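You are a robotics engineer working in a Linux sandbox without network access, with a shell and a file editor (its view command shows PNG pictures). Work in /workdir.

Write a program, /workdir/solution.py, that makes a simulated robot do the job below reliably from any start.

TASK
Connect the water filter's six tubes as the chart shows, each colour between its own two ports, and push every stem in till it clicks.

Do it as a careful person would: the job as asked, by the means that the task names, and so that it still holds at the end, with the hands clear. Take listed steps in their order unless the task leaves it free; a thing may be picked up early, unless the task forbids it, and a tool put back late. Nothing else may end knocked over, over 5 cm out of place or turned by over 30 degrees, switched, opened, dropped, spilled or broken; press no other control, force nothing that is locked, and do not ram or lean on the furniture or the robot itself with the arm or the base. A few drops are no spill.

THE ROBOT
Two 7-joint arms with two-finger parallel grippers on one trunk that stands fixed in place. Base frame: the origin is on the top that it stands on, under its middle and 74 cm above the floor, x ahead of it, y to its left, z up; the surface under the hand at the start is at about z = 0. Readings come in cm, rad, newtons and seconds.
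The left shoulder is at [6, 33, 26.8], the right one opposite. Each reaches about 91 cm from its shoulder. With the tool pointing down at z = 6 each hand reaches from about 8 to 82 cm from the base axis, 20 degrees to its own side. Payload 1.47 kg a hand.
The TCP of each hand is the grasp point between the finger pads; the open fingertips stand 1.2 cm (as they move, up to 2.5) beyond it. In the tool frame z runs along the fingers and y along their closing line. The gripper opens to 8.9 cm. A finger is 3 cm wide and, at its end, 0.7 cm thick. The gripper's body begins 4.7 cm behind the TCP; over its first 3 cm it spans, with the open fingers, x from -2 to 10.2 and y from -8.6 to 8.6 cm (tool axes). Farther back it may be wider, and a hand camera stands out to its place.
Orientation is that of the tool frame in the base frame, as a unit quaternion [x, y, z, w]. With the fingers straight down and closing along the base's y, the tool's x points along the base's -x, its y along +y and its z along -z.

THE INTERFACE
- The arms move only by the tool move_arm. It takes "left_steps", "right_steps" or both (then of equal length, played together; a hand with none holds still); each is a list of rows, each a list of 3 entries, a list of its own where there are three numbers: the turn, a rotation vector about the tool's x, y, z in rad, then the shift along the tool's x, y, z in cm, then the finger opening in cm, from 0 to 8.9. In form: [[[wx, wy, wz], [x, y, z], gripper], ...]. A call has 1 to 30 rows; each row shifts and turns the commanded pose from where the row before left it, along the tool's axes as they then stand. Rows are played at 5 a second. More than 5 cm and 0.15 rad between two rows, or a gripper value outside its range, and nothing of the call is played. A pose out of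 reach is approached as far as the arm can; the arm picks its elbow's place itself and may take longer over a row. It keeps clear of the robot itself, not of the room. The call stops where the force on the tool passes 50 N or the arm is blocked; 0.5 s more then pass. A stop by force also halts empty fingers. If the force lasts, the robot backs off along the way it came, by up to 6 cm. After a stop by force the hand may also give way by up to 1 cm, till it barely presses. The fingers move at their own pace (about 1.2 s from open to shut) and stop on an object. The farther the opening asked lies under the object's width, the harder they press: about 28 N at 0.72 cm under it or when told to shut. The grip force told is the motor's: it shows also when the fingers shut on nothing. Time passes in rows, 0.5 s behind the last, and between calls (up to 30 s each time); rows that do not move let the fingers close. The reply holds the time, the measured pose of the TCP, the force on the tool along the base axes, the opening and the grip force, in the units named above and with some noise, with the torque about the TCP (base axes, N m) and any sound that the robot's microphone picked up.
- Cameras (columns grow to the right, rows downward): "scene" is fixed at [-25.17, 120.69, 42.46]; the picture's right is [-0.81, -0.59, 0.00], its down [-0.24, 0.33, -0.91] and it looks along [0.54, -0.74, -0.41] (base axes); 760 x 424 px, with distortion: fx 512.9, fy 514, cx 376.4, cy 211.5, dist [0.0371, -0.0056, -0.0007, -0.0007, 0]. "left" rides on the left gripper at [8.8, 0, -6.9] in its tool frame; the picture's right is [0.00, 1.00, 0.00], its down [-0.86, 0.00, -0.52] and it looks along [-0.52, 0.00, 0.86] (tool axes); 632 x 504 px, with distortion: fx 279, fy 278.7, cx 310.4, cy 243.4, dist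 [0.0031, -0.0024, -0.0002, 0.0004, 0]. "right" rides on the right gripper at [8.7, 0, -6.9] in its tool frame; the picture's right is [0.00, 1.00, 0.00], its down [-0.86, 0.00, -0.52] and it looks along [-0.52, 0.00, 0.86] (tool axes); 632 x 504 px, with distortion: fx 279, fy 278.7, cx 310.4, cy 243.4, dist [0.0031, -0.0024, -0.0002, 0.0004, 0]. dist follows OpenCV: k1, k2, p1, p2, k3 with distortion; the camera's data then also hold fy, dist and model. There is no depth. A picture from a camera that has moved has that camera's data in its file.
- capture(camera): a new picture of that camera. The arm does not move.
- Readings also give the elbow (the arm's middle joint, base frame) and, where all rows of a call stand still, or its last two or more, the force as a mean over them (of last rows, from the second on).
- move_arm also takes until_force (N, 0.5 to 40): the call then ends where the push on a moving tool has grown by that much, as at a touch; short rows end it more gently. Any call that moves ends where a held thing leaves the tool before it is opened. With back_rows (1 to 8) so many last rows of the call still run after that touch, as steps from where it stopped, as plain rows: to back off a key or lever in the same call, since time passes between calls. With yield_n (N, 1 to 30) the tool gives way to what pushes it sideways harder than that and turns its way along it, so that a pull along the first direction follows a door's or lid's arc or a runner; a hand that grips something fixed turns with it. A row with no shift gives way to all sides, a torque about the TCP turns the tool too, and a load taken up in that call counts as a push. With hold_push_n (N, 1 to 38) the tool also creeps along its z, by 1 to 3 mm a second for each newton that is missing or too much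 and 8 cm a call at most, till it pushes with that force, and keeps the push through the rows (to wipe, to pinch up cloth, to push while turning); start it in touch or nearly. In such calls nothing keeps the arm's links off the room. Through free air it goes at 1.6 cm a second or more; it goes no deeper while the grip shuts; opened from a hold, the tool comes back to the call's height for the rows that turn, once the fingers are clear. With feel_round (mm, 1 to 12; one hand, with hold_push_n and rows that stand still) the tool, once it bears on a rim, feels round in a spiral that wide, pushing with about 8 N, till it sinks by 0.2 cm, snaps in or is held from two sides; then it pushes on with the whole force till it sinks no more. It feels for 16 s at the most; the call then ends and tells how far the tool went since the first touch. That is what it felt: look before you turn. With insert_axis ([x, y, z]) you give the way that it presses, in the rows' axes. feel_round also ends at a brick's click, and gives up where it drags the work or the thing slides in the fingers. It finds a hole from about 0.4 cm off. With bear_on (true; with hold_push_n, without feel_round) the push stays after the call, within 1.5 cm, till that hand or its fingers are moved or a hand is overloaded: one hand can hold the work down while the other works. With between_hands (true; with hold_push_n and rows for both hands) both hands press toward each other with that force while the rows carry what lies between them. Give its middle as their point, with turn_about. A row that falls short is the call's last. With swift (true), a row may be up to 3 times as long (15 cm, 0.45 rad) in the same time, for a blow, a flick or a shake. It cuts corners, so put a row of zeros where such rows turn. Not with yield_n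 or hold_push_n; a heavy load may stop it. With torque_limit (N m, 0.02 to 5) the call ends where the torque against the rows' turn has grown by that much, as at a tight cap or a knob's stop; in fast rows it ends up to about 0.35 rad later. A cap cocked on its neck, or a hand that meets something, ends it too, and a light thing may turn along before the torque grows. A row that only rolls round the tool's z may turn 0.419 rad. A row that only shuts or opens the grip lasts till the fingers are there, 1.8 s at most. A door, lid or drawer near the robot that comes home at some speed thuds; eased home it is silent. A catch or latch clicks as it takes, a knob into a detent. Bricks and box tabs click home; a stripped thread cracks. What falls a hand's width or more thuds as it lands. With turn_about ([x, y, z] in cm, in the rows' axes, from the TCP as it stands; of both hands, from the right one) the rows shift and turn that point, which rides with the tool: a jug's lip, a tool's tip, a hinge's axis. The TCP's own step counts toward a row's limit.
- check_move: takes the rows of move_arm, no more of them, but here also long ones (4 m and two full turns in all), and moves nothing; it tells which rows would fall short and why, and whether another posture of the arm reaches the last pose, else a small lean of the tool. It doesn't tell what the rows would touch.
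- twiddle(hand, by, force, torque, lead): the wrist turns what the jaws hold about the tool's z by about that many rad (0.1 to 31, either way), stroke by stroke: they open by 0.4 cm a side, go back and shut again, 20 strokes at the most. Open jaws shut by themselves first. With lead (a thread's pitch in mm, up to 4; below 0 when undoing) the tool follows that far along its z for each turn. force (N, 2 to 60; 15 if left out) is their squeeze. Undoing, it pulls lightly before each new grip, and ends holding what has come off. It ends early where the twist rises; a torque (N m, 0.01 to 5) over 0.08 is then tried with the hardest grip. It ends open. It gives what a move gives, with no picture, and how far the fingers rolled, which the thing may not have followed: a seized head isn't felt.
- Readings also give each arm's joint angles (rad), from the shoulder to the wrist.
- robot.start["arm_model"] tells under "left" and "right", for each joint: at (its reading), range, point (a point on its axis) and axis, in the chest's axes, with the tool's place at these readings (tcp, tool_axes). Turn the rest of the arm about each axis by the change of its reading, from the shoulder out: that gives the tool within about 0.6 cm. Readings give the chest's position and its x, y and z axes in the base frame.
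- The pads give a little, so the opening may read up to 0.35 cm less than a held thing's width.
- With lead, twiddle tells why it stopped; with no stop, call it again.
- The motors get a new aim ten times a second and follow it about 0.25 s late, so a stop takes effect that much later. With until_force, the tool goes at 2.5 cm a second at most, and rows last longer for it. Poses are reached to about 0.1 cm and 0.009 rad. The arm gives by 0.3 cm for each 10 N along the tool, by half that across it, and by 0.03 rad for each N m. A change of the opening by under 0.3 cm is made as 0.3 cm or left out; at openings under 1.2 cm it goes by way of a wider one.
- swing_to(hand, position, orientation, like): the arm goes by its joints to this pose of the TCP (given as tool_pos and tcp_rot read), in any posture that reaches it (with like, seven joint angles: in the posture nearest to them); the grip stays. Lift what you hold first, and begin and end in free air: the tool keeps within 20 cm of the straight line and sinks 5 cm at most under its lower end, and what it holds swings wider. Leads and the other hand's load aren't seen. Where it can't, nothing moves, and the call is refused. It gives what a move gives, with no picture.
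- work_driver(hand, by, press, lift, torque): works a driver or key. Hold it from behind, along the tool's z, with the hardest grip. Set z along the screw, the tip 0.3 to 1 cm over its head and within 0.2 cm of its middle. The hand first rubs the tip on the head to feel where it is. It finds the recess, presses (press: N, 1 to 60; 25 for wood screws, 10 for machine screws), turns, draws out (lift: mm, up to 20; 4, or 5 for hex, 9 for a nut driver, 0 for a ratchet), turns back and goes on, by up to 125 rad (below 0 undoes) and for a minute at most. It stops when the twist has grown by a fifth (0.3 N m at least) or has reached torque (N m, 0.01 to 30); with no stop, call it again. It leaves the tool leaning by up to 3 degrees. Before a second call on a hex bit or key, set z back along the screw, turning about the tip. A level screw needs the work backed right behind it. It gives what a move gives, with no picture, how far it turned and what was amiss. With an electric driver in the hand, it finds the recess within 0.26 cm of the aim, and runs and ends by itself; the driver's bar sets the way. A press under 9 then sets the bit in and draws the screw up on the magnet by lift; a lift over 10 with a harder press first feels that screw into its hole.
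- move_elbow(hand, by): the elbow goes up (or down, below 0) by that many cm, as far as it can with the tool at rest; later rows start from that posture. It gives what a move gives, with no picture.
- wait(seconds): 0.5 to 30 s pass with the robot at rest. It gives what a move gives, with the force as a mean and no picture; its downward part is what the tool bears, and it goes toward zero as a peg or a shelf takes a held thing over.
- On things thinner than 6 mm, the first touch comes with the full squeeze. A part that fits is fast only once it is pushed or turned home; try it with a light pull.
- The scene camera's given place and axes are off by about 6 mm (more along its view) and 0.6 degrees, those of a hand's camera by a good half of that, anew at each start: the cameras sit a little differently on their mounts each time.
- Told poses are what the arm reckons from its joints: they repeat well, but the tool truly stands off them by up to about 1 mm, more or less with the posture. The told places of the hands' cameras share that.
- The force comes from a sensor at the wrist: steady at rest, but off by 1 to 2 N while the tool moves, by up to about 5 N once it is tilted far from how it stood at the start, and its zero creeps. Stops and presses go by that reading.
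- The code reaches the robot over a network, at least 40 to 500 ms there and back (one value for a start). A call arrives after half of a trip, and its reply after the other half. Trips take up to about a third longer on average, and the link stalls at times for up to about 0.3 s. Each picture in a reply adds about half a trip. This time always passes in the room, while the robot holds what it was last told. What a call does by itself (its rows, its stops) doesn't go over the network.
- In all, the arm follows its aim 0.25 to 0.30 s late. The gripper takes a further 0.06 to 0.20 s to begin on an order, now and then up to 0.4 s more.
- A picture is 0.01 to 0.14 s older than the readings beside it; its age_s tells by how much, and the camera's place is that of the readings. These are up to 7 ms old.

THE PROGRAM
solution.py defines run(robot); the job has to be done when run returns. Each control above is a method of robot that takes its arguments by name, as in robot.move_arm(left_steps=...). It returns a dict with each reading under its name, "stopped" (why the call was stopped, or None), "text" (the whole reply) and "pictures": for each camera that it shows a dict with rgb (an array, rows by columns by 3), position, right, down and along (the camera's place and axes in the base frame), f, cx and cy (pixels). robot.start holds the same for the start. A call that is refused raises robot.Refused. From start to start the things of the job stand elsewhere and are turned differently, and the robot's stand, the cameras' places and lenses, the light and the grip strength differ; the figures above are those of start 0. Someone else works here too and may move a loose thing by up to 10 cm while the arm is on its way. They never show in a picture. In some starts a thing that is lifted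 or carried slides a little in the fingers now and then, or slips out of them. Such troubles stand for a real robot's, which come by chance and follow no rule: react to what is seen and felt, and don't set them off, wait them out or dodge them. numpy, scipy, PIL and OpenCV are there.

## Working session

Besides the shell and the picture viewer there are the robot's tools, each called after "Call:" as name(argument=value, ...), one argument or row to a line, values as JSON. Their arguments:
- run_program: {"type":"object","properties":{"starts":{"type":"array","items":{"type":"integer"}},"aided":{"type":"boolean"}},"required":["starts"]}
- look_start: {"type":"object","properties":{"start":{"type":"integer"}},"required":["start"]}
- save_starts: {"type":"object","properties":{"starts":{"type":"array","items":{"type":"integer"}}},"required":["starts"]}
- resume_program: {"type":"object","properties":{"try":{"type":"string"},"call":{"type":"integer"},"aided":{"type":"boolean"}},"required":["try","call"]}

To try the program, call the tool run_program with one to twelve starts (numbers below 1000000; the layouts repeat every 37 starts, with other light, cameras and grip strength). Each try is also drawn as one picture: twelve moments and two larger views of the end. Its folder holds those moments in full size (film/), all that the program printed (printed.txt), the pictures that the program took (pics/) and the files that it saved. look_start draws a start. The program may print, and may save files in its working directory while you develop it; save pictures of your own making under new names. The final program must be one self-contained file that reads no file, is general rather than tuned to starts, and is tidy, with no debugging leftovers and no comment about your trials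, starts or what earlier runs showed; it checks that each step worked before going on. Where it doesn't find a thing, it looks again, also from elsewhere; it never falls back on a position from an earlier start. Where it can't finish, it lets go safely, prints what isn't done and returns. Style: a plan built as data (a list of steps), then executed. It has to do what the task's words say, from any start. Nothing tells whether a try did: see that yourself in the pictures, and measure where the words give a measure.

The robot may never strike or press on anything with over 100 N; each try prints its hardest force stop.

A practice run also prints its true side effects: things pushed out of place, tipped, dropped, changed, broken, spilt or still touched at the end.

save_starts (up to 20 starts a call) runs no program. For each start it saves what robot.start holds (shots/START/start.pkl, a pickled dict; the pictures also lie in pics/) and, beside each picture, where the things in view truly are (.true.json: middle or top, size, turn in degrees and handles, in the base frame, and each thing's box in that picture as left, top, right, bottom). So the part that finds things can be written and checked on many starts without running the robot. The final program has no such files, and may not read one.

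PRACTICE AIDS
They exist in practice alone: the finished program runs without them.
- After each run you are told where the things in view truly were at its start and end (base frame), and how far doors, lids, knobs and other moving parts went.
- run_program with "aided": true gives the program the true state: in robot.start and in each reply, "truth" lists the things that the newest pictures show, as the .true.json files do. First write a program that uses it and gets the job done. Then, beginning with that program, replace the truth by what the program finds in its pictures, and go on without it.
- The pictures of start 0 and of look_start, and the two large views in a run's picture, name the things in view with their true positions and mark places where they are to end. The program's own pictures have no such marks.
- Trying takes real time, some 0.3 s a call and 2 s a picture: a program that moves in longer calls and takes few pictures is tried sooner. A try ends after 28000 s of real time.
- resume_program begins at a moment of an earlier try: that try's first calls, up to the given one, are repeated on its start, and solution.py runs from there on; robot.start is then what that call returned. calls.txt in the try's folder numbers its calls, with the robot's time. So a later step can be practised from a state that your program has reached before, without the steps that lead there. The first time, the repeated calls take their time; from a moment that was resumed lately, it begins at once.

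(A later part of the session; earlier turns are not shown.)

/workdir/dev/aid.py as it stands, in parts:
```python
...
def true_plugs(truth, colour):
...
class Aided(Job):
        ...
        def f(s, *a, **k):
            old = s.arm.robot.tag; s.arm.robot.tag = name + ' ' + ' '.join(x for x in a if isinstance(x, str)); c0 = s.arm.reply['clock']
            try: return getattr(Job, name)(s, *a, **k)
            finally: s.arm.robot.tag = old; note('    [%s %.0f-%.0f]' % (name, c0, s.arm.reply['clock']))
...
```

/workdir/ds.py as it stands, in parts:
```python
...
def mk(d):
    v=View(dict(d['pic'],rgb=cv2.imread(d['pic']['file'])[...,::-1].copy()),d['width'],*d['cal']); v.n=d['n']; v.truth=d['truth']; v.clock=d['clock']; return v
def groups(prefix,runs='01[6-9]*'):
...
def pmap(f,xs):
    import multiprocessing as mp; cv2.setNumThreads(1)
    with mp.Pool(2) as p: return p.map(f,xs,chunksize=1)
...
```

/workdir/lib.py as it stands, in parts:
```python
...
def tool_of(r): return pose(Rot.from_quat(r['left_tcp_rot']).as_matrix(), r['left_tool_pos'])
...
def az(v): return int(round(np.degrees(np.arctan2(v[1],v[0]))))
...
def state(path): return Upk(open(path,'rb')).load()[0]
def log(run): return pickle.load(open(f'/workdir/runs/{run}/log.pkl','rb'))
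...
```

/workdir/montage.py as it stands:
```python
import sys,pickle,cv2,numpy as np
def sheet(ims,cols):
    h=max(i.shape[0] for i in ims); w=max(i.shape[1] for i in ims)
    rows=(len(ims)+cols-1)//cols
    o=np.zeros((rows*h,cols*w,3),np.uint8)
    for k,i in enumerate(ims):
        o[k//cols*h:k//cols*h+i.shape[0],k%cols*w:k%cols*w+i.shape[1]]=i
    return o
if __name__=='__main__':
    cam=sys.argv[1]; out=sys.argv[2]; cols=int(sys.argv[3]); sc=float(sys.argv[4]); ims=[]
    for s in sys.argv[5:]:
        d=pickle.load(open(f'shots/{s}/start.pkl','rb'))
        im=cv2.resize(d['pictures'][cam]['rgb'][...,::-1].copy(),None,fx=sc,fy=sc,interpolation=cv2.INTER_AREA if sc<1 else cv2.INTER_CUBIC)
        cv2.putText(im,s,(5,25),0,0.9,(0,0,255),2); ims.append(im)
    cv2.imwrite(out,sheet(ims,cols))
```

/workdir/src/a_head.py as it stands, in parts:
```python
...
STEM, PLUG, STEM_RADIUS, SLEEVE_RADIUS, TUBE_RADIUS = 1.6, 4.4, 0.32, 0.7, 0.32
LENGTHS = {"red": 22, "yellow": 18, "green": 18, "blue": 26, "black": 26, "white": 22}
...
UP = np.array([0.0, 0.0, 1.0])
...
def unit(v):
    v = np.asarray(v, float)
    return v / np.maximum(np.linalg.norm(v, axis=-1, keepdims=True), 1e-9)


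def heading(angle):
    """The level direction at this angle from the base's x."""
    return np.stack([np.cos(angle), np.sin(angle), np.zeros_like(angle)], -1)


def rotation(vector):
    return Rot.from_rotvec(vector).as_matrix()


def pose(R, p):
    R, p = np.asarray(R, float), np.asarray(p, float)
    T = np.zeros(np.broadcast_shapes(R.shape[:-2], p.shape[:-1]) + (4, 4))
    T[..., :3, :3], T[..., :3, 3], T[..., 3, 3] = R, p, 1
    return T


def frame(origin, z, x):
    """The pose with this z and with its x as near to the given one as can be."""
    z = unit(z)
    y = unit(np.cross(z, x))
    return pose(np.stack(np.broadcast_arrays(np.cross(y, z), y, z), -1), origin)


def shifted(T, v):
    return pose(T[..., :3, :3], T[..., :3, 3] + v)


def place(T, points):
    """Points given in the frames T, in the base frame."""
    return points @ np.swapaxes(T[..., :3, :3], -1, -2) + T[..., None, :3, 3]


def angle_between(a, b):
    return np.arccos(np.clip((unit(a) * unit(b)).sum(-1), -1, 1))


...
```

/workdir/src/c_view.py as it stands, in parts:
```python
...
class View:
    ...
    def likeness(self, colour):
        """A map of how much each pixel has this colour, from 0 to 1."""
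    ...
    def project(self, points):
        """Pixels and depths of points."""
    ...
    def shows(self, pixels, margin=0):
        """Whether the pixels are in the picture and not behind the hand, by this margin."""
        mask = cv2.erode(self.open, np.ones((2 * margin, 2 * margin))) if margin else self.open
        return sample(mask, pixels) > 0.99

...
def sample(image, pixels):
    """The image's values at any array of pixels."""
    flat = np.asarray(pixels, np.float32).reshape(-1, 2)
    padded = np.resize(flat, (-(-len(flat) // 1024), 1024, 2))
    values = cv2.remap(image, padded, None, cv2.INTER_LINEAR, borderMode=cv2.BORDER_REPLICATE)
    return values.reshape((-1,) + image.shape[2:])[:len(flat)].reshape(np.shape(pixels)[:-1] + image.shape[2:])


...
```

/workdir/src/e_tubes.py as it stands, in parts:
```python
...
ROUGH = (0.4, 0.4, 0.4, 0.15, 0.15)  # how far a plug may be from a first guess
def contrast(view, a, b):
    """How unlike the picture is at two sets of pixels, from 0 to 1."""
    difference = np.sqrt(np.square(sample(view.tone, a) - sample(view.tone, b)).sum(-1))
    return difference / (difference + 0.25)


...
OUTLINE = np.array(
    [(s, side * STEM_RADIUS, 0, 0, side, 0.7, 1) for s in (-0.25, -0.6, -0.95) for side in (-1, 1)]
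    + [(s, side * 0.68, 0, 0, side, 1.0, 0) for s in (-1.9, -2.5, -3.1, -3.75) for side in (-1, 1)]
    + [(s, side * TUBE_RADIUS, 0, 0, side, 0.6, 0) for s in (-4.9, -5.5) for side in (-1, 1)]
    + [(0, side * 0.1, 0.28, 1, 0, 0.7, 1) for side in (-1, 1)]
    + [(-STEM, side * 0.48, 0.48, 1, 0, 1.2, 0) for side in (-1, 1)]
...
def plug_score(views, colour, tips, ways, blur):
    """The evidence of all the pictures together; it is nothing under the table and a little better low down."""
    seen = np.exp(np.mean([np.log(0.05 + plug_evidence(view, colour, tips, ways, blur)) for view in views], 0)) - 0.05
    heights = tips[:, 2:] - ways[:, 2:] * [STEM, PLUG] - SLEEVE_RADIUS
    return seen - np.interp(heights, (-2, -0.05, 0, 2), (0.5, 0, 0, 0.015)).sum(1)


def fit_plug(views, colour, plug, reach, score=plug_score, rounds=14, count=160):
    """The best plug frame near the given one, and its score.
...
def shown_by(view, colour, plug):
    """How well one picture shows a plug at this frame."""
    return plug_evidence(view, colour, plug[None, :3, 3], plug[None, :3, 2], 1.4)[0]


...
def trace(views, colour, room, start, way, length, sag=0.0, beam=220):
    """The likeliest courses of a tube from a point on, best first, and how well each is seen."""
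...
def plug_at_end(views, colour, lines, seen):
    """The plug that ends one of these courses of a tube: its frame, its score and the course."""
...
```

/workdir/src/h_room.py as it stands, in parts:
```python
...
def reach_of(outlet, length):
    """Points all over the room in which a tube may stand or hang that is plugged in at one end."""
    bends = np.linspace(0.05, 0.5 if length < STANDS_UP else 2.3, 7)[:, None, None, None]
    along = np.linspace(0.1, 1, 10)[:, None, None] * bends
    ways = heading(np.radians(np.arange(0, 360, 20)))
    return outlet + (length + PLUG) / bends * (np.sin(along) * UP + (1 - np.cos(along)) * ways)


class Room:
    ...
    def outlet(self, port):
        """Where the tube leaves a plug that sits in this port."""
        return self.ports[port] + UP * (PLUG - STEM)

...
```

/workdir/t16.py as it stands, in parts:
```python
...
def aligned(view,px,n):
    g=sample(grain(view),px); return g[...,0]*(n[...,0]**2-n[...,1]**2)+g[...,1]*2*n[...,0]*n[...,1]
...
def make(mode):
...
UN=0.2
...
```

```bash
cd /workdir; cat > t17.py <<'EOF'
from lib import *
import re
F=lambda s:np.array(s.split(),float)
rows=[]
for r in sorted(glob.glob('runs/016*')):
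    t=open(r+'/notes.txt').read(); L={e[0]:e for e in log(r[5:])}; job=state(sorted(glob.glob(r+'/state*.pkl'))[-1]); out=[]
    for seg in re.split(r'(?m)^(?===)',t):
        m=re.search(r'(?m)^(first|second) (\w+) ([a-z ]+) [\d. ]+ <\[(.*?)\] z az(-?\d+) pol(\d+).*?<.*?> <.*?x az(-?\d+)>',seg); h=re.search(r'held ([\d.]+) \[(.*?)\] \[(.*?)\](?: +TRUE in hand tip \[(.*?)\] ang \[(.*?)\])?',seg); s=re.search(r'HEARD (\d+) snap',seg)
        if not(m and h and s): continue
        ln=np.radians(int(m[6])*(1 if m[5]=='0' else -1)); tip=F(m[4]); T=tool_of(L[int(s[1])][3]); side=heading(np.radians(float(m[7]))); y=np.cross(-UP,side)
        d=place(T,tip[None])[0]-job.room.ports[m[3]]+STEM*UP; d=np.array([d@side,d@y,-d[2]])
        pr=len(re.findall('probe',seg)); rows.append((int(r[14:]),m[2],np.degrees(ln),float(h[1]),F(h[2]),F(h[3]),F(h[4]) if h[4] else np.full(3,np.nan),F(h[5]) if h[5] else np.full(2,np.nan),-d,pr))
for s in sorted({r[0] for r in rows}):
    R=[r for r in rows if r[0]==s and r[2]>0 and r[1]!='white']
    a=lambda f:'%5.2f±%.2f'%(np.nanmean([f(r) for r in R]),np.nanstd([f(r) for r in R]))
    print('%2d'%s,len(R),'needed x',a(lambda r:r[8][0]),'true x',a(lambda r:r[6][0]),'| needed y',a(lambda r:r[8][1]),'fit y',a(lambda r:r[4][1]),'true y',a(lambda r:r[6][1]),'| fit tilt',a(lambda r:r[5][1]),'true',a(lambda r:r[7][1]),'| z fit-true',a(lambda r:r[4][2]-r[6][2]),'true z',a(lambda r:r[6][2]),'probes',[r[9] for r in R])
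R=[r for r in rows if r[2]>0 and r[1]!='white' and np.isfinite(r[6][0])]
X=np.array([(r[8][1],r[4][1],r[6][1],r[8][0],r[6][0],r[4][2],r[6][2]) for r in R]); print(np.corrcoef(X.T)); print(X.std(0),X.mean(0))
print('neg',np.array([np.r_[r[8],r[6],r[7],r[9]] for r in rows if r[2]<0]))
EOF
python3 t17.py
```

```text
 0 6 needed x -0.05±0.08 true x -0.02±0.10 | needed y -0.00±0.08 fit y  0.11±0.06 true y -0.01±0.03 | fit tilt  0.11±0.87 true -0.23±0.34 | z fit-true -0.05±0.03 true z  0.10±0.06 probes [1, 8, 3, 1, 1, 1]
 1 8 needed x -0.01±0.05 true x -0.03±0.07 | needed y  0.01±0.07 fit y  0.03±0.03 true y  0.01±0.06 | fit tilt  0.52±0.75 true -0.27±0.76 | z fit-true  0.05±0.06 true z -0.01±0.07 probes [1, 1, 1, 1, 1, 1, 1, 1]
 2 8 needed x -0.01±0.04 true x -0.03±0.08 | needed y  0.01±0.08 fit y  0.01±0.08 true y  0.02±0.05 | fit tilt -0.18±1.25 true -0.08±0.82 | z fit-true -0.08±0.03 true z  0.05±0.06 probes [3, 1, 5, 1, 1, 1, 4, 1]
 5 7 needed x -0.09±0.13 true x -0.11±0.17 | needed y  0.03±0.07 fit y  0.03±0.04 true y  0.02±0.04 | fit tilt -0.25±0.68 true -0.25±0.43 | z fit-true -0.12±0.08 true z  0.01±0.10 probes [8, 1, 4, 1, 3, 2, 1]
 7 8 needed x -0.07±0.09 true x -0.08±0.12 | needed y -0.02±0.08 fit y -0.05±0.05 true y  0.00±0.07 | fit tilt -0.60±0.92 true -0.25±0.57 | z fit-true -0.07±0.06 true z -0.01±0.10 probes [5, 1, 4, 1, 1, 4, 3, 3]
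 9 9 needed x  0.03±0.17 true x  0.03±0.14 | needed y  0.02±0.07 fit y  0.01±0.07 true y  0.05±0.04 | fit tilt -0.37±1.19 true -0.07±0.33 | z fit-true -0.07±0.06 true z  0.04±0.09 probes [1, 3, 3, 1, 1, 1, 6, 4, 2]
13 8 needed x -0.03±0.06 true x  0.01±0.13 | needed y -0.00±0.06 fit y  0.06±0.06 true y -0.02±0.03 | fit tilt -0.23±1.00 true -0.12±0.48 | z fit-true -0.07±0.03 true z -0.03±0.11 probes [1, 1, 4, 1, 7, 1, 3, 3]
21 8 needed x  0.03±0.07 true x  0.02±0.06 | needed y  0.01±0.06 fit y  0.07±0.06 true y  0.02±0.06 | fit tilt -0.20±1.00 true -0.12±1.43 | z fit-true -0.03±0.03 true z -0.06±0.12 probes [1, 2, 4, 6, 1, 3, 1, 1]
24 9 needed x  0.01±0.05 true x -0.01±0.10 | needed y  0.00±0.09 fit y  0.06±0.07 true y  0.00±0.04 | fit tilt -0.27±1.01 true  0.00±0.34 | z fit-true -0.07±0.05 true z  0.03±0.07 probes [1, 1, 5, 1, 2, 1, 1, 1, 7]
35 8 needed x  0.01±0.05 true x -0.02±0.05 | needed y -0.02±0.04 fit y  0.08±0.04 true y  0.02±0.05 | fit tilt -0.80±0.71 true  0.00±0.30 | z fit-true  0.03±0.03 true z -0.05±0.05 probes [1, 1, 1, 1, 1, 1, 1, 5]
[[ 1.    0.31  0.08  0.17  0.03 -0.1  -0.14]
 [ 0.31  1.    0.06  0.04  0.01 -0.07 -0.08]
 [ 0.08  0.06  1.    0.39  0.3  -0.1  -0.12]
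 [ 0.17  0.04  0.39  1.    0.6   0.25 -0.02]
 [ 0.03  0.01  0.3   0.6   1.    0.27 -0.02]
 [-0.1  -0.07 -0.1   0.25  0.27  1.    0.76]
 [-0.14 -0.08 -0.12 -0.02 -0.02  0.76  1.  ]]
[0.07 0.07 0.05 0.1  0.12 0.1  0.1 ] [ 0.01  0.04  0.01 -0.01 -0.02 -0.04  0.01]
neg [[  0.09  -0.1   -0.25   0.04  -0.03  -0.06   0.03  -0.01   1.  ]
 [ -0.05   0.09  -0.16   0.03  -0.02  -0.05  -0.84  -0.35   1.  ]
 [ -0.05  -0.07  -0.04  -0.08   0.     0.    -1.05   0.24   1.  ]
 [ -0.08  -0.08   0.02  -0.11  -0.06   0.08   0.67  -0.55   1.  ]
 [  0.01   0.03  -0.05  -0.02   0.03  -0.08   0.86   0.18   1.  ]
 [  0.26   0.08  -0.13   0.21   0.03  -0.08  -0.11  -0.08   5.  ]
 [ -0.01   0.02   0.02  -0.08   0.06   0.02  -0.82   0.77   1.  ]
 [  0.08   0.03   0.09  -0.07  -0.02  -0.04  -1.32   0.07   1.  ]
 [  0.06   0.03  -0.1   -0.05  -0.08   0.02   0.92  -0.5    1.  ]
 [  0.06  -0.06  -0.05   0.03   0.01  -0.02  -0.16  -0.01   1.  ]
 [ -0.2    0.01   0.02 -10.84 -10.05   3.13  -1.05   1.7    3.  ]
 [  0.21  -0.01  -0.05   0.18  -0.03   0.02   0.68   0.22   2.  ]
 [ -0.06   0.07   0.05  -0.16  -0.01   0.08  -1.06  -0.26   1.  ]
 [ -0.05   0.07  -0.07  -0.09   0.04  -0.05  -1.23  -0.19   1.  ]
 [ -0.05   0.14   0.08  -0.1   -0.01   0.01  -0.17  -0.06   1.  ]
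 [ -0.05   0.12   0.07  -0.09   0.01   0.04  -0.11  -0.05   4.  ]
 [  0.07  -0.    -0.17  -0.     0.01  -0.12   0.72  -0.44   1.  ]
 [ -0.21  -0.03   0.09    nan    nan    nan    nan    nan   3.  ]]
```

```bash
cd /workdir; cat > t18.py <<'EOF'
from lib import *
import re
F=lambda s:np.array(s.split(),float)
for r in sorted(glob.glob('runs/01[56]*')):
    t=open(r+'/notes.txt').read(); out=[]
    for seg in re.split(r'(?m)^(?=first|second)',t)[1:]:
        m=re.findall(r'TRUE in hand tip \[(.*?)\] ang \[(.*?)\] w ([\d.]+)',seg)
        if len(m)>=2:
            d=F(m[1][0])-F(m[0][0]); a=F(m[1][1])-F(m[0][1])
            if np.abs(d).max()>0.17: out.append('%s %s %s'%(' '.join(seg.split()[:2]),d,a))
    print(r[5:],' | '.join(out))
for r,n in(('016_start5',172),('016_start21',193)):
    for e in log(r):
        if n-3<=e[0]<=n+2: print(e[0],e[1],e[3].get('left_tool_pos'),e[3].get('left_width'),e[3].get('left_grip_force'),e[3].get('left_wrist_force'),e[3].get('heard'))
    print([e[3]['text'] for e in log(r) if e[0]==n][0][:600])
EOF
python3 t18.py
```

```text
015_start0 
015_start1 
015_start10 
015_start13 
015_start2 
015_start4 
015_start5 
015_start8 
015_start9 
016_start0 first green [0.19 0.07 0.19] [2.39 0.08] | second blue [ 0.21 -0.03 -0.04] [ 2.8  -1.34] | second yellow [-1.17 -1.49 -1.31] [-32.66 -42.  ] | first red [0.18 0.09 0.08] [ 1.93 -0.84]
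016_start1 
016_start13 first green [ 0.03 -0.22 -0.06] [ 1.53 -0.87] | second white [-0.04 -0.19  0.05] [-2.3  -0.89] | first black [ 0.26 -0.1  -0.13] [ 4.96 -0.98]
016_start2 first white [-0.07  0.02 -0.31] [-1.52 -1.71] | second yellow [-0.6  -1.72 -0.94] [-15.7  -43.76]
016_start21 first yellow [0.27 0.19 0.06] [3.79 3.78] | second yellow [-0.75 -1.88 -1.52] [-21.55 -49.77]
016_start24 first white [-0.12 -0.09 -0.85] [-1.84 -1.79] | second white [ -7.65 -12.5    3.23] [-0.8  -2.44] | second black [-0.05 -0.23 -0.04] [-1.21 -5.33]
016_start35 second white [ 0.73 -3.73 24.62] [47.79 29.98]
016_start5 first white [0.2  0.02 0.02] [ 3.13 -0.72] | second white [-11.   -10.15   3.19] [-5.09 -1.98] | second yellow [-0.07  0.18 -0.06] [-1.95  2.58]
016_start7 second yellow [-0.18  0.14  0.05] [-0.28  2.57] | first red [ 0.19 -0.25  0.04] [ 3.71 -0.98]
016_start9 first red [0.22 0.08 0.  ] [3.28 0.17]
169 move_arm [21.1, 12.76, 2.68] 2.55 0.1 [0.0, -1.7, -1.3] None
170 move_arm [21.1, 12.77, 2.69] 1.4 27.3 [-0.1, -1.8, -1.2] None
171 capture None None None None None
172 move_arm [21.12, 12.87, 12.62] 0.0 23.2 [0.0, -1.8, -1.6] None
173 move_arm [21.12, 12.85, 12.6] 2.0 0.0 [-0.1, -1.6, -1.5] None
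174 move_arm [22.91, 12.87, 16.16] 2.0 0.1 [-0.1, -1.6, -1.5] None
clock: 314.7
left_tool_pos: [21.12, 12.87, 12.62]
left_tcp_rot: [-0.005, 0.884, -0.003, -0.468]
left_wrist_force: [0.0, -1.8, -1.6]
left_moment: [0.16, 0.17, -0.22]
left_width: 0.0
left_grip_force: 23.2
left_joint angles: [2.251, -0.876, -1.689, 2.379, -0.171, 1.447, -2.159]
left_elbow: [24.49, 47.49, 45.1]
right_tool_pos: [30.07, -31.92, 45.0]
right_tcp_rot: [0.0, 1.0, 0.0, 0.0]
right_wrist_force: [-0.1, 0.1, -0.5]
right_moment: [-0.01, -0.01, 0.0]
right_width: 8.88
right_grip_force: 0.0
right_joint angles: [0.457, -0.707, -0.206, 1.972, -0.14, 1.864, -2.882]
right_elbow: [-7.1, -40.71, 52.4]
190 move_arm [24.75, 14.04, 2.76] 2.64 0.1 [0.1, 0.1, 0.4] None
191 move_arm [24.76, 14.04, 2.76] 1.4 28.2 [0.0, 0.2, 0.4] None
192 capture None None None None None
193 move_arm [24.7, 14.13, 13.24] 0.0 21.7 [0.1, 0.3, 0.3] None
194 move_arm [24.72, 14.11, 13.2] 1.99 0.0 [0.1, 0.0, 0.2] None
195 move_arm [26.53, 14.19, 16.78] 1.99 0.0 [0.0, -0.1, 0.2] None
clock: 307.8
left_tool_pos: [24.7, 14.13, 13.24]
left_tcp_rot: [-0.014, 0.884, -0.009, -0.468]
left_wrist_force: [0.1, 0.3, 0.3]
left_moment: [0.01, -0.04, 0.02]
left_width: 0.0
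left_grip_force: 21.7
left_joint angles: [2.25, -0.895, -1.721, 2.278, -0.194, 1.529, -2.18]
left_elbow: [24.7, 47.9, 44.5]
right_tool_pos: [30.03, -31.91, 45.08]
right_tcp_rot: [-0.001, 1.0, 0.001, 0.0]
right_wrist_force: [0.0, 0.5, 0.2]
right_moment: [-0.09, 0.02, 0.0]
right_width: 8.88
right_grip_force: 0.0
right_joint angles: [0.489, -0.71, -0.222, 1.967, -0.148, 1.869, -2.868]
right_elbow: [-6.91, -41.21, 52.39]
l
```

```bash
cd /workdir; cat > t19.py <<'EOF'
from t16 import *
oldp=lib.plug_evidence
def makep(mode):
  def ev(view, colour, tips, ways, blur, held=False):
    along, aside, slant, out_along, out_aside, weight, stem = OUTLINE.T[..., None]
    rays = unit(tips - 2.2 * ways - view.eye)
    sides, facing = unit(np.cross(ways, rays))[:, None], (ways * rays).sum(1)[:, None, None]
    axis = tips[:, None] + (along + slant * np.abs(facing)) * ways[:, None]
    outline, depth = view.project(axis + aside * sides)
    forward = np.cross(rays[:, None], sides)
    normal = unit(view.project(axis + aside * sides + 0.1 * (out_along * forward + out_aside * sides))[0] - outline)
    inner = outline - normal * np.minimum(blur, 0.3 * view.focus[0] / depth)[..., None]
    deep = view.project(axis + 0.4 * aside * sides - 0.35 * out_along * ways[:, None])[0]
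    like = np.where(stem[:, 0], sample(view.likeness("stem"), deep), sample(view.likeness(colour), deep))
    c=contrast(view, inner, outline + blur * normal); A=np.clip(aligned(view,outline,normal),0,1)
    evidence = (0.15 + 0.85 * like) * {1:c*A,2:c*(0.3+0.7*A),3:np.sqrt(c)*A,4:np.sqrt(c)*A,5:c*A}[mode]
    evidence = np.where(view.shows(outline), evidence, UN)
    if mode>=4: return (np.sqrt(evidence+.01) @ weight[:, 0] / weight.sum())**2
    return evidence @ weight[:, 0] / weight.sum()
  return ev
lib.tube_evidence=make(4)
def one(g):
    _,c,*port=g['tag'].split(); port=' '.join(port); job=state(g['state'][0]); room=job.room
    V=[mk(d) for d in g['views'][:2]]; out=[]; rng=np.random.default_rng(1)
    lines,seen=trace(V,c,room,room.outlet(port),UP,LENGTHS[c]+1.6); P=true_plugs(V[-1].truth,c)
    for mode in MODES:
        lib.plug_evidence=makep(mode) if mode else oldp
        p,s,l,sn=plug_at_end(V,c,lines,seen); sh=min(shown_by(v,c,p) for v in V); nul=0; nul1=0
        if c=='white':
            pts=reach_of(room.outlet(port),22).reshape(-1,3); pts=pts[rng.integers(len(pts),size=3000)]+rng.normal(size=(3000,3)); pts=pts[np.linalg.norm(pts-p[:3,3],axis=1)>7]; w=unit(rng.normal(size=pts.shape)); sc=plug_score(V,c,pts,w,2.2)
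            for k in np.argsort(-sc)[:4]:
                q,t=fit_plug(V,c,frame(pts[k],w[k],UP),ROUGH); nul=max(nul,min(shown_by(v,c,q) for v in V))
                q,t=fit_plug(V[:1],c,frame(pts[k],w[k],UP),ROUGH); nul1=max(nul1,t)
        e=min([(np.linalg.norm(t[:3,3]-p[:3,3]),np.degrees(angle_between(t[:3,2],p[:3,2]))) for t in P],default=(np.nan,np.nan))
        out.append((*e,sh,nul,nul1))
    return g['run'][9:],c,len(V),g['views'][0]['n'],out
MODES=[0,1,2,3,4,5]
if __name__=='__main__':
  R=pmap(one,groups('find_free'))
  for r in R:
    if r[1]=='white': print('%-8s %-6s %d %3d'%r[:4],' | '.join('%.2f %.2f %.2f'%o[2:] for o in r[4]))
  for c in LENGTHS:
    X=np.array([r[4] for r in R if r[1]==c and r[4][0][0]<2 and r[4][0][2]>.3])
    if len(X): print(c.ljust(7),len(X),' | '.join('%.2f %4.1f s %.2f/%.2f'%(*X[:,m,:2].mean(0),np.median(X[:,m,2]),X[:,m,2].min()) for m in range(len(MODES))))
EOF
export OMP_NUM_THREADS=1 OPENBLAS_NUM_THREADS=1; time python3 t19.py
```

```text
0        white  2 213 0.55 0.59 0.56 | 0.39 0.42 0.41 | 0.42 0.48 0.45 | 0.51 0.50 0.47 | 0.45 0.44 0.43 | 0.34 0.32 0.36
0        white  2 235 0.55 0.59 0.63 | 0.43 0.42 0.40 | 0.47 0.47 0.47 | 0.54 0.53 0.51 | 0.47 0.43 0.51 | 0.37 0.35 0.41
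13       white  2 254 0.58 0.62 0.60 | 0.40 0.41 0.39 | 0.46 0.48 0.45 | 0.53 0.51 0.50 | 0.50 0.41 0.38 | 0.39 0.33 0.38
2        white  2 219 0.65 0.56 0.56 | 0.51 0.41 0.42 | 0.55 0.34 0.44 | 0.63 0.45 0.52 | 0.57 0.39 0.50 | 0.46 0.30 0.35
24       white  2 170 0.56 0.57 0.56 | 0.39 0.41 0.40 | 0.45 0.41 0.37 | 0.51 0.49 0.52 | 0.45 0.30 0.42 | 0.35 0.31 0.27
24       white  2 188 0.55 0.62 0.58 | 0.42 0.34 0.34 | 0.46 0.40 0.43 | 0.55 0.50 0.56 | 0.50 0.35 0.35 | 0.38 0.29 0.29
35       white  2 187 0.63 0.61 0.60 | 0.46 0.39 0.40 | 0.51 0.43 0.42 | 0.58 0.44 0.50 | 0.55 0.38 0.34 | 0.44 0.25 0.27
5        white  2 220 0.61 0.54 0.59 | 0.48 0.32 0.28 | 0.51 0.37 0.35 | 0.61 0.40 0.42 | 0.55 0.33 0.31 | 0.44 0.25 0.21
5        white  2 235 0.58 0.54 0.53 | 0.48 0.40 0.41 | 0.51 0.44 0.41 | 0.56 0.50 0.52 | 0.53 0.45 0.40 | 0.46 0.29 0.32
7        white  2 208 0.53 0.58 0.57 | 0.31 0.38 0.44 | 0.41 0.41 0.47 | 0.37 0.51 0.53 | 0.34 0.41 0.47 | 0.28 0.34 0.36
7        white  2 222 0.63 0.60 0.61 | 0.42 0.46 0.39 | 0.48 0.45 0.42 | 0.51 0.54 0.52 | 0.46 0.40 0.43 | 0.37 0.42 0.40
9        white  2 249 0.64 0.60 0.63 | 0.51 0.39 0.39 | 0.55 0.41 0.40 | 0.62 0.52 0.57 | 0.57 0.39 0.46 | 0.46 0.31 0.34
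red     10 0.52  5.8 s 0.57/0.36 | 0.29  5.1 s 0.41/0.29 | 0.34  5.0 s 0.45/0.30 | 0.29  4.9 s 0.46/0.31 | 0.35  5.1 s 0.39/0.29 | 0.36  5.0 s 0.36/0.28
yellow  11 0.26  3.5 s 0.62/0.58 | 0.23  2.9 s 0.52/0.43 | 0.24  3.5 s 0.56/0.50 | 0.23  2.9 s 0.63/0.52 | 0.22  3.0 s 0.60/0.47 | 0.23  3.0 s 0.47/0.39
green   12 0.21  3.2 s 0.66/0.60 | 0.16  2.5 s 0.51/0.39 | 0.17  2.7 s 0.56/0.45 | 0.16  2.6 s 0.60/0.46 | 0.16  2.6 s 0.55/0.36 | 0.16  2.5 s 0.47/0.31
blue    9 0.48  5.6 s 0.61/0.59 | 0.40  4.3 s 0.38/0.30 | 0.35  3.8 s 0.44/0.38 | 0.39  4.4 s 0.43/0.34 | 0.43  6.7 s 0.33/0.25 | 0.43  5.8 s 0.28/0.22
black   7 0.74  7.4 s 0.65/0.50 | 0.62  7.4 s 0.38/0.36 | 0.60  5.7 s 0.43/0.36 | 0.60  7.5 s 0.41/0.39 | 0.79  9.0 s 0.37/0.32 | 0.77  8.0 s 0.35/0.29
real	0m43.281s
user	1m23.242s
sys	0m1.569s
```

```bash
cd /workdir; cat > t20.py <<'EOF'
from t19 import *
def one(g):
    c=g['tag'].split()[1]
    if not g['after'] or not g['after'][0]['tag'].startswith('take'): return
    A=mk(g['views'][-1]); Z=mk(g['after'][0]['views'][0]); Fv=[mk(d) for d in g['before'][-1]['views'][-2:]]
    P=true_plugs(Z.truth,c) or true_plugs(A.truth,c)
    if not P: return
    t=min(P,key=lambda t:np.linalg.norm(t[:3,3]-Z.eye))
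    if np.linalg.norm(t[:3,3]-Z.eye)>22: return
    t=frame(t[:3,3],t[:3,2],Z.eye-t[:3,3]); rng=np.random.default_rng(0); out=[]
    a=unit(A.eye-t[:3,3])@t[:3,:3]; z=unit(Z.eye-t[:3,3])@t[:3,:3]
    for mode in MODES:
        lib.plug_evidence=makep(mode) if mode else oldp
        g0=t@pose(rotation(rng.normal(size=3)*.06),rng.normal(size=3)*.3)
        p,_=fit_plug([A,Z],c,g0,ROUGH,rounds=18); q,_=fit_plug([A,Z]+Fv,c,g0,ROUGH,rounds=18)
        nul=max(fit_plug([A],c,shifted(t,4*unit(np.cross(rng.normal(size=3),A.eye-t[:3,3]))),(.6,.6,.6,.12,.12))[1] for _ in range(3))
        out.append((np.linalg.norm((p-t)[:3,3]),np.degrees(angle_between(p[:3,2],t[:3,2])),np.linalg.norm((q-t)[:3,3]),np.degrees(angle_between(q[:3,2],t[:3,2])),shown_by(A,c,p),shown_by(Z,c,p),nul))
    return g['run'][9:],c,g['views'][0]['n'],az(a),np.degrees(np.arccos(a[2])),np.degrees(np.arccos(z[2])),out
MODES=[0,1,3]
if __name__=='__main__':
  R=[r for r in pmap(one,groups('look_across')) if r]
  for r in R:
    if max(o[0] for o in r[-1])>.33 or r[1]=='white': print('%-3s %-6s %3d az %4d pol %3d last %3d'%r[:6],' | '.join('%.2f %4.1f  %.2f %4.1f  %.2f %.2f n%.2f'%o for o in r[-1]))
  for c in LENGTHS:
    X=np.array([r[-1] for r in R if r[1]==c])
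    if len(X): print(c.ljust(7),len(X),' | '.join('%.2f %4.1f  %.2f %4.1f  %.2f %.2f n%.2f'%(*np.median(X[:,m,:4],0),*X[:,m,4:6].min(0),X[:,m,6].max()) for m in range(len(MODES))))
  print(sorted(abs(r[3]) for r in R))
EOF
export OMP_NUM_THREADS=1 OPENBLAS_NUM_THREADS=1; time python3 t20.py
```

```text
0   green   83 az  -90 pol 139 last 141 0.20  0.6  0.26  1.4  0.25 0.25 n0.22 | 0.34  3.1  0.31  2.4  0.20 0.20 n0.17 | 0.20  3.5  0.29  2.2  0.20 0.20 n0.17
0   yellow 446 az   84 pol 146 last 140 0.20  0.6  0.10  2.2  0.25 0.25 n0.22 | 0.34  3.1  0.35  3.7  0.20 0.20 n0.17 | 0.20  3.5  0.33  3.6  0.20 0.20 n0.17
0   black  578 az   90 pol 100 last 147 1.15  5.5  1.33 12.3  0.30 0.64 n0.65 | 1.03  1.6  0.59  8.3  0.15 0.37 n0.23 | 1.03  1.6  0.40  7.2  0.19 0.40 n0.61
1   green   81 az  -93 pol 139 last 140 0.20  0.6  0.42  3.0  0.25 0.25 n0.22 | 0.34  3.1  0.24  3.5  0.20 0.20 n0.17 | 0.20  3.5  0.25  3.9  0.20 0.20 n0.17
13  green   80 az  -69 pol 147 last 135 0.42  6.3  0.42  1.5  0.65 0.25 n0.22 | 0.36  7.8  0.24  1.5  0.49 0.20 n0.28 | 0.39  7.7  0.23  1.6  0.55 0.20 n0.32
13  white  263 az   44 pol  93 last 105 0.19  2.2  0.21  2.8  0.51 0.52 n0.35 | 0.13  1.9  0.14  1.9  0.42 0.38 n0.18 | 0.11  1.8  0.09  1.4  0.56 0.52 n0.35
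2   green   82 az  -41 pol 139 last 139 0.42  6.3  0.40  4.7  0.58 0.25 n0.22 | 0.41  5.3  0.30  4.5  0.50 0.20 n0.17 | 0.38  5.2  0.42  6.0  0.55 0.20 n0.34
21  green   79 az  -84 pol 142 last 139 0.20  0.6  0.30  2.0  0.25 0.25 n0.22 | 0.34  3.1  0.32  4.9  0.20 0.20 n0.32 | 0.20  3.5  0.38  5.1  0.20 0.20 n0.32
21  yellow 416 az   77 pol 147 last 147 0.37 10.2  0.29  5.5  0.61 0.25 n0.22 | 0.79 15.1  0.36  1.6  0.45 0.20 n0.28 | 0.68 15.7  0.36  1.5  0.52 0.20 n0.17
24  green   82 az  -90 pol 138 last 141 0.20  0.6  0.10  3.0  0.25 0.25 n0.22 | 0.34  3.1  0.18  2.6  0.20 0.20 n0.17 | 0.20  3.5  0.22  2.8  0.20 0.20 n0.17
24  white  177 az  -33 pol 113 last 166 0.20  0.6  0.12  4.3  0.25 0.25 n0.22 | 0.34  3.1  0.16  3.4  0.20 0.20 n0.17 | 0.20  3.5  0.17  3.6  0.20 0.20 n0.17
24  white  194 az   45 pol  94 last 110 0.16  1.5  0.13  1.3  0.55 0.59 n0.36 | 0.17  1.6  0.16  1.5  0.45 0.48 n0.14 | 0.13  1.0  0.15  0.8  0.57 0.61 n0.26
24  yellow 406 az   39 pol  83 last 137 0.28  3.1  0.22  2.5  0.67 0.54 n0.62 | 0.33  3.4  0.19  2.3  0.59 0.42 n0.29 | 0.33  3.3  0.19  2.1  0.72 0.53 n0.35
24  black  556 az  -48 pol  89 last 108 1.33 14.1  0.09  2.4  0.45 0.67 n0.28 | 0.22  3.7  0.13  1.4  0.24 0.58 n0.30 | 0.21  3.6  0.13  1.4  0.28 0.67 n0.28
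35  green   79 az  -75 pol 148 last 145 0.58 10.6  0.49  6.6  0.67 0.25 n0.22 | 0.50  3.2  0.41  2.4  0.47 0.20 n0.28 | 0.49  3.2  0.41  2.4  0.52 0.20 n0.32
5   green   92 az  -71 pol 148 last 138 0.47  8.3  0.40  5.7  0.63 0.25 n0.22 | 0.17  4.2  0.33  3.2  0.44 0.20 n0.28 | 0.42  9.0  0.34  3.4  0.52 0.20 n0.32
5   white  241 az   45 pol  93 last  96 0.10  3.0  0.07  1.8  0.60 0.60 n0.53 | 0.11  2.1  0.09  1.7  0.52 0.53 n0.16 | 0.12  1.9  0.10  1.4  0.66 0.67 n0.61
7   green   89 az  -85 pol 139 last 140 0.20  0.6  0.38  3.7  0.25 0.25 n0.22 | 0.34  3.1  0.33  2.3  0.20 0.20 n0.17 | 0.20  3.5  0.32  2.4  0.20 0.20 n0.17
7   yellow 419 az  -33 pol 138 last 132 0.31  3.0  0.30  1.5  0.42 0.25 n0.39 | 0.69  5.7  0.40  3.0  0.35 0.20 n0.28 | 0.48  4.5  0.42  3.2  0.38 0.20 n0.17
9   green   82 az  -56 pol 139 last 142 0.20  0.6  0.46  4.7  0.25 0.25 n0.22 | 0.34  3.1  0.17  2.6  0.20 0.20 n0.17 | 0.20  3.5  0.17  2.6  0.20 0.20 n0.17
9   blue   342 az   42 pol  90 last 110 0.34  3.1  0.21  3.2  0.69 0.69 n0.38 | 0.34  3.4  0.25  4.4  0.63 0.60 n0.20 | 0.33  3.5  0.24  4.7  0.74 0.71 n0.35
9   yellow 450 az  -44 pol 146 last 137 0.15  1.3  0.34  1.7  0.56 0.25 n0.44 | 0.33  1.0  0.55  2.5  0.40 0.20 n0.24 | 0.34  1.1  0.56  2.6  0.48 0.20 n0.17
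red     11 0.21  2.7  0.20  2.5  0.69 0.68 n0.72 | 0.23  3.0  0.19  2.5  0.56 0.56 n0.62 | 0.21  3.1  0.19  2.6  0.64 0.66 n0.72
yellow  12 0.20  2.0  0.23  2.4  0.25 0.25 n0.66 | 0.24  2.4  0.23  2.6  0.20 0.20 n0.61 | 0.22  2.8  0.23  2.5  0.20 0.20 n0.71
green   12 0.20  1.0  0.39  3.0  0.25 0.25 n0.60 | 0.34  3.1  0.27  2.6  0.20 0.20 n0.52 | 0.20  3.5  0.27  2.7  0.20 0.20 n0.64
blue    10 0.17  2.5  0.16  1.9  0.66 0.65 n0.59 | 0.18  2.8  0.17  2.7  0.53 0.52 n0.63 | 0.19  2.9  0.17  2.8  0.63 0.60 n0.72
black   10 0.21  3.6  0.21  3.5  0.30 0.62 n0.71 | 0.20  2.7  0.18  2.8  0.15 0.37 n0.60 | 0.20  2.7  0.18  2.9  0.19 0.40 n0.69
white   4 0.18  1.9  0.13  2.3  0.25 0.25 n0.53 | 0.15  2.0  0.15  1.8  0.20 0.20 n0.18 | 0.12  1.8  0.12  1.4  0.20 0.20 n0.61
[27, 33, 33, 35, 39, 41, 41, 42, 42, 42, 43, 43, 44, 44, 44, 44, 44, 44, 44, 44, 44, 45, 45, 45, 45, 45, 45, 45, 45, 45, 46, 46, 46, 46, 47, 47, 47, 48, 48, 48, 49, 56, 59, 65, 69, 71, 73, 74, 75, 77, 79, 81, 84, 84, 85, 90, 90, 90, 93]
real	0m43.433s
user	1m18.644s
sys	0m4.736s
```

```bash
cd /workdir; cat > t21.py <<'EOF'
from lib import *
import collections
for r in sorted(glob.glob('runs/016*')):
    job=state(sorted(glob.glob(r+'/state*.pkl'))[-1]); H=collections.defaultdict(list)
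    for n,name,k,rep,_ in log(r[5:]):
        for t in rep.get('truth') or []:
            if 'plug' in t['name']:
                for pn,p in job.room.ports.items():
                    if np.linalg.norm(np.array(t['centre'])-p-[0,0,.6])<0.9:
                        e=(t['centre'][2],t['tilt'])
                        if not H[pn] or H[pn][-1][1]!=e[0]: H[pn].append((n,)+e)
    print(r[9:],{k:v for k,v in H.items() if len(v)>1 or v[0][1]!=6.8})
EOF
python3 t21.py; grep -B8 "HEARD 6.. snap" runs/016_start0/notes.txt | tail -32 | cut -c1-120
```

```text
start0 {'membrane in': [(63, 7.8, 3), (64, 7.5, 3), (67, 7.3, 3), (68, 7.2, 2), (69, 6.8, 1)], 'carbon out': [(113, 7.8, 0), (114, 7.5, 0), (115, 7.3, 0), (116, 7.0, 0), (117, 6.8, 0)], 'membrane pure': [(313, 7.5, 1), (314, 7.4, 2), (315, 7.3, 2), (317, 6.8, 2)], 'polisher in': [(361, 7.8, 1), (363, 7.5, 1), (364, 7.4, 1), (365, 7.1, 2), (366, 6.8, 1)], 'carbon in': [(424, 7.7, 2), (425, 7.4, 2), (427, 7.3, 2), (428, 7.2, 2), (430, 6.8, 1), (504, 6.9, 3), (506, 7.0, 3)], 'drain': [(554, 7.8, 1), (556, 7.5, 1), (557, 7.3, 1), (558, 7.0, 1), (559, 6.8, 1)], 'sediment in': [(635, 7.8, 1), (636, 7.6, 1), (637, 7.3, 1), (638, 7.2, 2), (639, 7.0, 1)], 'supply': [(683, 7.8, 2), (684, 7.6, 1), (685, 7.4, 2), (686, 7.3, 2), (688, 7.2, 2), (689, 6.8, 2)]}
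start1 {'membrane in': [(62, 7.6, 1), (63, 7.4, 1), (64, 7.3, 1), (65, 7.2, 2), (66, 7.0, 2), (67, 6.8, 1)], 'carbon out': [(109, 7.6, 1), (110, 7.4, 1), (111, 7.3, 0), (112, 7.0, 0), (113, 6.8, 0)], 'faucet': [(233, 7.6, 0), (234, 7.4, 0), (235, 7.2, 1), (236, 6.9, 0)], 'membrane pure': [(270, 7.5, 1), (271, 7.3, 0), (272, 7.2, 0), (273, 6.8, 0)], 'polisher in': [(321, 7.5, 2), (322, 7.3, 2), (323, 7.2, 2), (324, 6.8, 2)], 'carbon in': [(359, 7.6, 1), (360, 7.4, 1), (361, 7.3, 0), (362, 7.2, 0), (363, 6.8, 0)], 'sediment out': [(409, 7.6, 2), (410, 7.5, 2), (411, 7.3, 2), (412, 7.2, 2), (413, 7.1, 2), (414, 6.8, 2)], 'drain': [(444, 7.6, 0), (445, 7.4, 0), (446, 7.2, 0), (447, 6.8, 0)], 'membrane waste': [(489, 7.7, 2), (490, 7.5, 2), (491, 7.4, 2), (492, 7.3, 2), (493, 7.0, 2), (494, 6.8, 2)], 'sediment in': [(526, 7.6, 1), (527, 7.4, 1), (528, 7.2, 1), (529, 6.9, 0)], 'supply': [(570, 7.7, 2), (571, 7.5, 2), (572, 7.3, 1), (573, 7.0, 2), (574, 6.8, 2)]}
start13 {'membrane in': [(62, 7.6, 1), (63, 7.4, 1), (64, 7.2, 0), (65, 7.0, 0), (66, 6.8, 0)], 'carbon out': [(110, 7.6, 0), (111, 7.4, 1), (112, 7.3, 1), (113, 7.1, 0), (114, 6.8, 0)], 'faucet': [(319, 7.7, 4), (320, 7.6, 4), (321, 7.5, 3), (322, 7.4, 3), (323, 6.9, 2)], 'membrane pure': [(359, 7.7, 1), (360, 7.5, 1), (361, 7.4, 1), (362, 7.3, 1), (363, 7.2, 1), (364, 6.8, 1)], 'polisher in': [(411, 7.7, 1), (412, 7.5, 1), (413, 7.3, 1), (414, 7.2, 1), (415, 6.8, 1)], 'carbon in': [(447, 7.6, 2), (448, 7.5, 2), (449, 7.4, 2), (450, 7.3, 2), (451, 6.9, 2)], 'sediment out': [(502, 7.6, 0), (503, 7.4, 0), (504, 7.3, 0), (505, 7.2, 1), (506, 6.8, 0)], 'drain': [(550, 7.7, 5), (551, 7.6, 5), (552, 7.5, 5), (553, 7.2, 2), (554, 6.8, 2)], 'membrane waste': [(599, 7.6, 1), (600, 7.5, 1), (601, 7.2, 0), (602, 7.0, 0), (603, 6.8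, 0)], 'sediment in': [(640, 7.6, 1), (641, 7.3, 1), (642, 7.2, 1), (643, 6.9, 1)], 'supply': [(690, 7.6, 1), (691, 7.4, 1), (692, 7.3, 1), (693, 7.2, 1), (694, 6.8, 1)]}
start2 {'membrane in': [(64, 7.5, 1), (65, 7.4, 1), (66, 7.2, 1), (67, 6.9, 1)], 'carbon out': [(168, 7.5, 1), (169, 7.4, 1), (170, 7.2, 2), (171, 6.9, 2)], 'faucet': [(261, 7.7, 3), (262, 7.5, 3), (263, 7.4, 3), (264, 7.3, 3), (265, 6.8, 2)], 'membrane pure': [(320, 7.6, 0), (321, 7.4, 0), (322, 7.3, 1), (323, 7.2, 1), (324, 6.8, 1)], 'polisher in': [(372, 7.7, 1), (373, 7.4, 2), (374, 7.2, 2), (375, 6.9, 1)], 'carbon in': [(406, 7.6, 1), (407, 7.4, 1), (408, 7.3, 1), (409, 7.1, 1), (410, 6.8, 1), (483, 6.9, 3)], 'drain': [(530, 7.6, 2), (532, 7.4, 2), (533, 7.3, 2), (534, 7.1, 2), (535, 6.8, 2)], 'membrane waste': [(579, 7.6, 0), (580, 7.4, 0), (581, 7.2, 1), (582, 6.9, 1)], 'sediment in': [(619, 7.7, 4), (620, 7.5, 3), (621, 7.4, 3), (622, 7.1, 2), (623, 6.8, 2)], 'supply': [(671, 7.7, 1), (672, 7.5, 1), (673, 7.4, 1), (674, 7.3, 1), (675, 7.0, 2), (676, 6.8, 1)]}
start21 {'membrane in': [(61, 7.7, 1), (62, 7.6, 1), (63, 7.4, 1), (64, 7.2, 1), (65, 6.9, 1)], 'carbon out': [(109, 7.6, 0), (110, 7.4, 0), (111, 7.3, 0), (112, 6.9, 0)], 'membrane pure': [(267, 7.5, 3), (268, 7.4, 2), (269, 7.2, 2), (270, 6.9, 2), (271, 6.8, 2)], 'polisher in': [(321, 7.7, 2), (322, 7.5, 2), (323, 7.3, 2), (324, 7.2, 2), (325, 6.8, 2)], 'carbon in': [(394, 7.6, 3), (395, 7.5, 3), (398, 6.9, 2), (399, 6.8, 1), (474, 6.9, 1)], 'drain': [(521, 7.7, 2), (522, 7.6, 2), (523, 7.4, 1), (524, 7.2, 2), (525, 6.9, 2)], 'membrane waste': [(572, 7.6, 4), (574, 7.5, 4), (575, 7.2, 2), (576, 6.8, 2)], 'sediment in': [(607, 7.7, 2), (608, 7.4, 2), (609, 7.3, 2), (610, 7.1, 1), (611, 6.8, 2)], 'supply': [(655, 7.5, 2), (656, 7.4, 2), (658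, 7.3, 2), (659, 7.2, 2), (660, 6.8, 1)]}
start24 {'membrane in': [(64, 7.7, 1), (65, 7.4, 1), (66, 7.3, 1), (68, 6.9, 1)], 'carbon out': [(112, 7.6, 1), (113, 7.4, 1), (114, 7.3, 0), (115, 7.2, 0), (116, 6.8, 0)], 'polisher out': [(163, 6.9, 2)], 'membrane pure': [(302, 7.5, 0), (303, 7.4, 0), (304, 7.3, 0), (305, 7.2, 1), (306, 6.8, 1)], 'polisher in': [(353, 7.5, 1), (354, 7.4, 1), (355, 7.2, 1), (356, 6.9, 1)], 'carbon in': [(387, 7.8, 2), (388, 7.6, 2), (389, 7.5, 2), (390, 7.3, 2), (391, 7.2, 2), (392, 6.8, 1)], 'sediment out': [(500, 7.7, 1), (501, 7.4, 1), (502, 7.3, 1), (503, 7.0, 1), (504, 6.9, 1)], 'drain': [(532, 7.7, 3), (534, 7.6, 3), (535, 7.5, 3), (536, 7.3, 3), (537, 7.0, 2), (538, 6.8, 2)], 'membrane waste': [(604, 7.7, 0), (605, 7.6, 1), (606, 7.4, 0), (607, 7.3, 0), (608, 6.9, 0)], 'sediment in': [(638, 7.5, 1), (639, 7.4, 0), (640, 7.2, 0), (641, 6.9, 0), (669, 7.0, 3), (670, 7.1, 3), (672, 7.2, 2)], 'supply': [(723, 7.7, 1), (724, 7.5, 1), (725, 7.4, 1), (726, 7.3, 1), (727, 6.9, 1)]}
start35 {'membrane in': [(61, 7.7, 1), (62, 7.4, 1), (63, 7.3, 1), (64, 7.2, 1), (65, 6.8, 1)], 'carbon out': [(106, 7.7, 0), (107, 7.4, 1), (108, 7.3, 1), (109, 7.0, 1), (110, 6.8, 0)], 'membrane pure': [(260, 7.6, 1), (261, 7.4, 1), (262, 7.3, 1), (263, 7.2, 1), (264, 6.8, 1)], 'polisher in': [(307, 7.7, 2), (308, 7.4, 2), (309, 7.3, 2), (310, 7.1, 2), (311, 6.8, 2)], 'carbon in': [(345, 7.5, 2), (346, 7.4, 2), (347, 7.3, 2), (348, 7.0, 1), (349, 6.8, 1)], 'sediment out': [(393, 7.6, 1), (394, 7.4, 1), (395, 7.3, 2), (396, 7.2, 2), (397, 6.8, 2)], 'drain': [(428, 7.7, 3), (429, 7.5, 3), (430, 7.3, 2), (431, 7.2, 2), (432, 6.8, 2)], 'membrane waste': [(477, 7.7, 1), (478, 7.5, 2), (479, 7.3, 2), (480, 7.1, 1), (481, 6.8, 1)], 'sediment in': [(513, 7.7, 1), (514, 7.4,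 1), (515, 7.3, 1), (516, 7.1, 1), (517, 6.8, 0)], 'supply': [(570, 7.6, 0), (571, 7.4, 1), (572, 7.2, 0), (573, 6.9, 0)]}
start5 {'membrane in': [(74, 7.5, 2), (76, 7.3, 2), (77, 7.1, 2), (78, 6.8, 2)], 'carbon out': [(121, 7.6, 0), (122, 7.4, 0), (123, 7.3, 0), (124, 7.0, 0), (125, 6.8, 0)], 'polisher out': [(207, 7.6, 5), (208, 7.5, 4), (210, 7.4, 3), (211, 7.0, 3), (212, 6.8, 2)], 'faucet': [(291, 6.9, 1)], 'membrane pure': [(305, 7.5, 0), (306, 7.4, 0), (307, 7.3, 0), (308, 7.0, 0), (309, 6.8, 0)], 'polisher in': [(357, 7.7, 0), (358, 7.4, 0), (359, 7.3, 0), (360, 7.2, 1), (361, 6.8, 1)], 'carbon in': [(414, 7.7, 2), (415, 7.5, 2), (416, 7.4, 2), (417, 7.3, 1), (418, 6.9, 1), (419, 6.8, 1)], 'sediment out': [(461, 7.7, 2), (462, 7.5, 2), (463, 7.4, 2), (464, 7.3, 2), (465, 7.2, 2), (466, 6.8, 2)], 'drain': [(501, 7.7, 2), (503, 7.5, 2), (504, 7.4, 2), (505, 7.1, 2), (506, 6.8, 1)], 'sediment in': [(566, 7.6, 1), (567, 7.4, 1), (568, 7.2, 1), (569, 6.9, 1)], 'supply': [(609, 7.5, 0), (610, 7.4, 0), (611, 7.3, 0), (612, 7.0, 0), (613, 6.8, 0)]}
start7 {'membrane in': [(72, 7.6, 1), (73, 7.4, 1), (74, 7.2, 1), (75, 6.8, 1)], 'carbon out': [(119, 7.6, 0), (120, 7.4, 1), (121, 7.3, 0), (122, 6.9, 0)], 'membrane pure': [(292, 7.5, 1), (293, 7.4, 1), (294, 7.2, 1), (295, 6.8, 0)], 'polisher in': [(343, 7.6, 2), (344, 7.4, 2), (345, 7.3, 2), (346, 7.2, 2), (347, 6.8, 2)], 'carbon in': [(401, 7.6, 2), (402, 7.5, 2), (403, 7.3, 2), (405, 6.9, 2)], 'sediment out': [(453, 7.6, 0), (454, 7.4, 0), (455, 7.2, 0), (456, 7.0, 0), (457, 6.8, 0)], 'drain': [(487, 7.5, 2), (489, 7.3, 2), (490, 7.2, 2), (491, 6.8, 2)], 'membrane waste': [(539, 7.6, 1), (540, 7.5, 1), (541, 7.3, 1), (542, 7.1, 1), (543, 6.8, 1)], 'sediment in': [(579, 7.6, 1), (580, 7.4, 2), (582, 7.3, 2), (583, 7.2, 2),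 (584, 6.8, 2)], 'supply': [(640, 7.5, 0), (641, 7.4, 0), (642, 7.2, 0), (643, 7.0, 1), (644, 6.8, 1)]}
start9 {'membrane in': [(64, 7.6, 1), (65, 7.4, 1), (66, 7.3, 1), (67, 7.2, 2), (68, 6.8, 1)], 'carbon out': [(193, 7.6, 1), (194, 7.4, 1), (195, 7.3, 1), (196, 7.0, 1), (197, 6.8, 1)], 'membrane pure': [(323, 7.6, 4), (324, 7.5, 3), (325, 7.3, 2), (326, 7.0, 1), (327, 6.8, 1)], 'polisher in': [(372, 7.6, 1), (373, 7.4, 1), (374, 7.3, 1), (375, 7.0, 2), (376, 6.8, 1)], 'carbon in': [(431, 7.7, 2), (432, 7.5, 2), (434, 7.3, 2), (435, 7.2, 2), (436, 6.8, 1)], 'sediment out': [(483, 6.9, 10), (532, 7.7, 1), (533, 7.5, 1), (534, 7.4, 1), (535, 7.3, 2), (536, 6.9, 1)], 'drain': [(566, 7.6, 2), (567, 7.5, 2), (568, 7.4, 2), (569, 7.2, 2), (570, 6.8, 2)], 'membrane waste': [(628, 7.7, 3), (629, 7.5, 3), (630, 7.4, 3), (631, 7.0, 2), (632, 6.8, 2)], 'sediment in': [(672, 7.7, 3), (673, 7.5, 3), (674, 7.4, 3), (675, 7.2, 2), (676, 6.9, 2)], 'supply': [(721, 7.5, 2), (722, 7.4, 2), (723, 7.3, 2), (725, 7.2, 2), (726, 6.8, 1)]}
  held 0.68 [0.01 0.15 0.07] [0.15 0.65]   TRUE in hand tip [0.05 0.03 0.13] ang [ 0.9  -0.18] w 1.39
  probe [0. 0. 0.] -> [ 0.03  0.02 -0.37] [-0.2 -0.2 -0.6]
  push 0.43 [2.76 1.19 0.87]  1.39
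  push 0.59 [2.13 1.01 2.24]  1.39
  push 0.67 [0.96 0.22 3.48]  1.39
  push 0.95 [ 1.01 -0.28  3.36]  1.39
  push 1.21 [-0.37 -1.27  6.92]  1.39
  push 1.32 [ 1.28 -1.52 11.36]  1.39
HEARD 639 snap
--
  push 0.53 [ 2.82 -0.51  3.95]  1.39
  push 0.59 [1.56 0.07 5.86]  1.39
  push 0.68 [ 0.92 -0.33  7.87]  1.39
  push 0.96 [1.42 0.06 6.05]  1.39
  push 1.09 [ 0.09 -0.59  9.57]  1.39
  push 1.16 [-1.54 -1.3  14.46]  1.39
  push 1.26 [-3.62 -2.52 20.46]  1.39
  push 1.34 [-5.79 -3.73 26.26]  1.39
HEARD 689 snap
```

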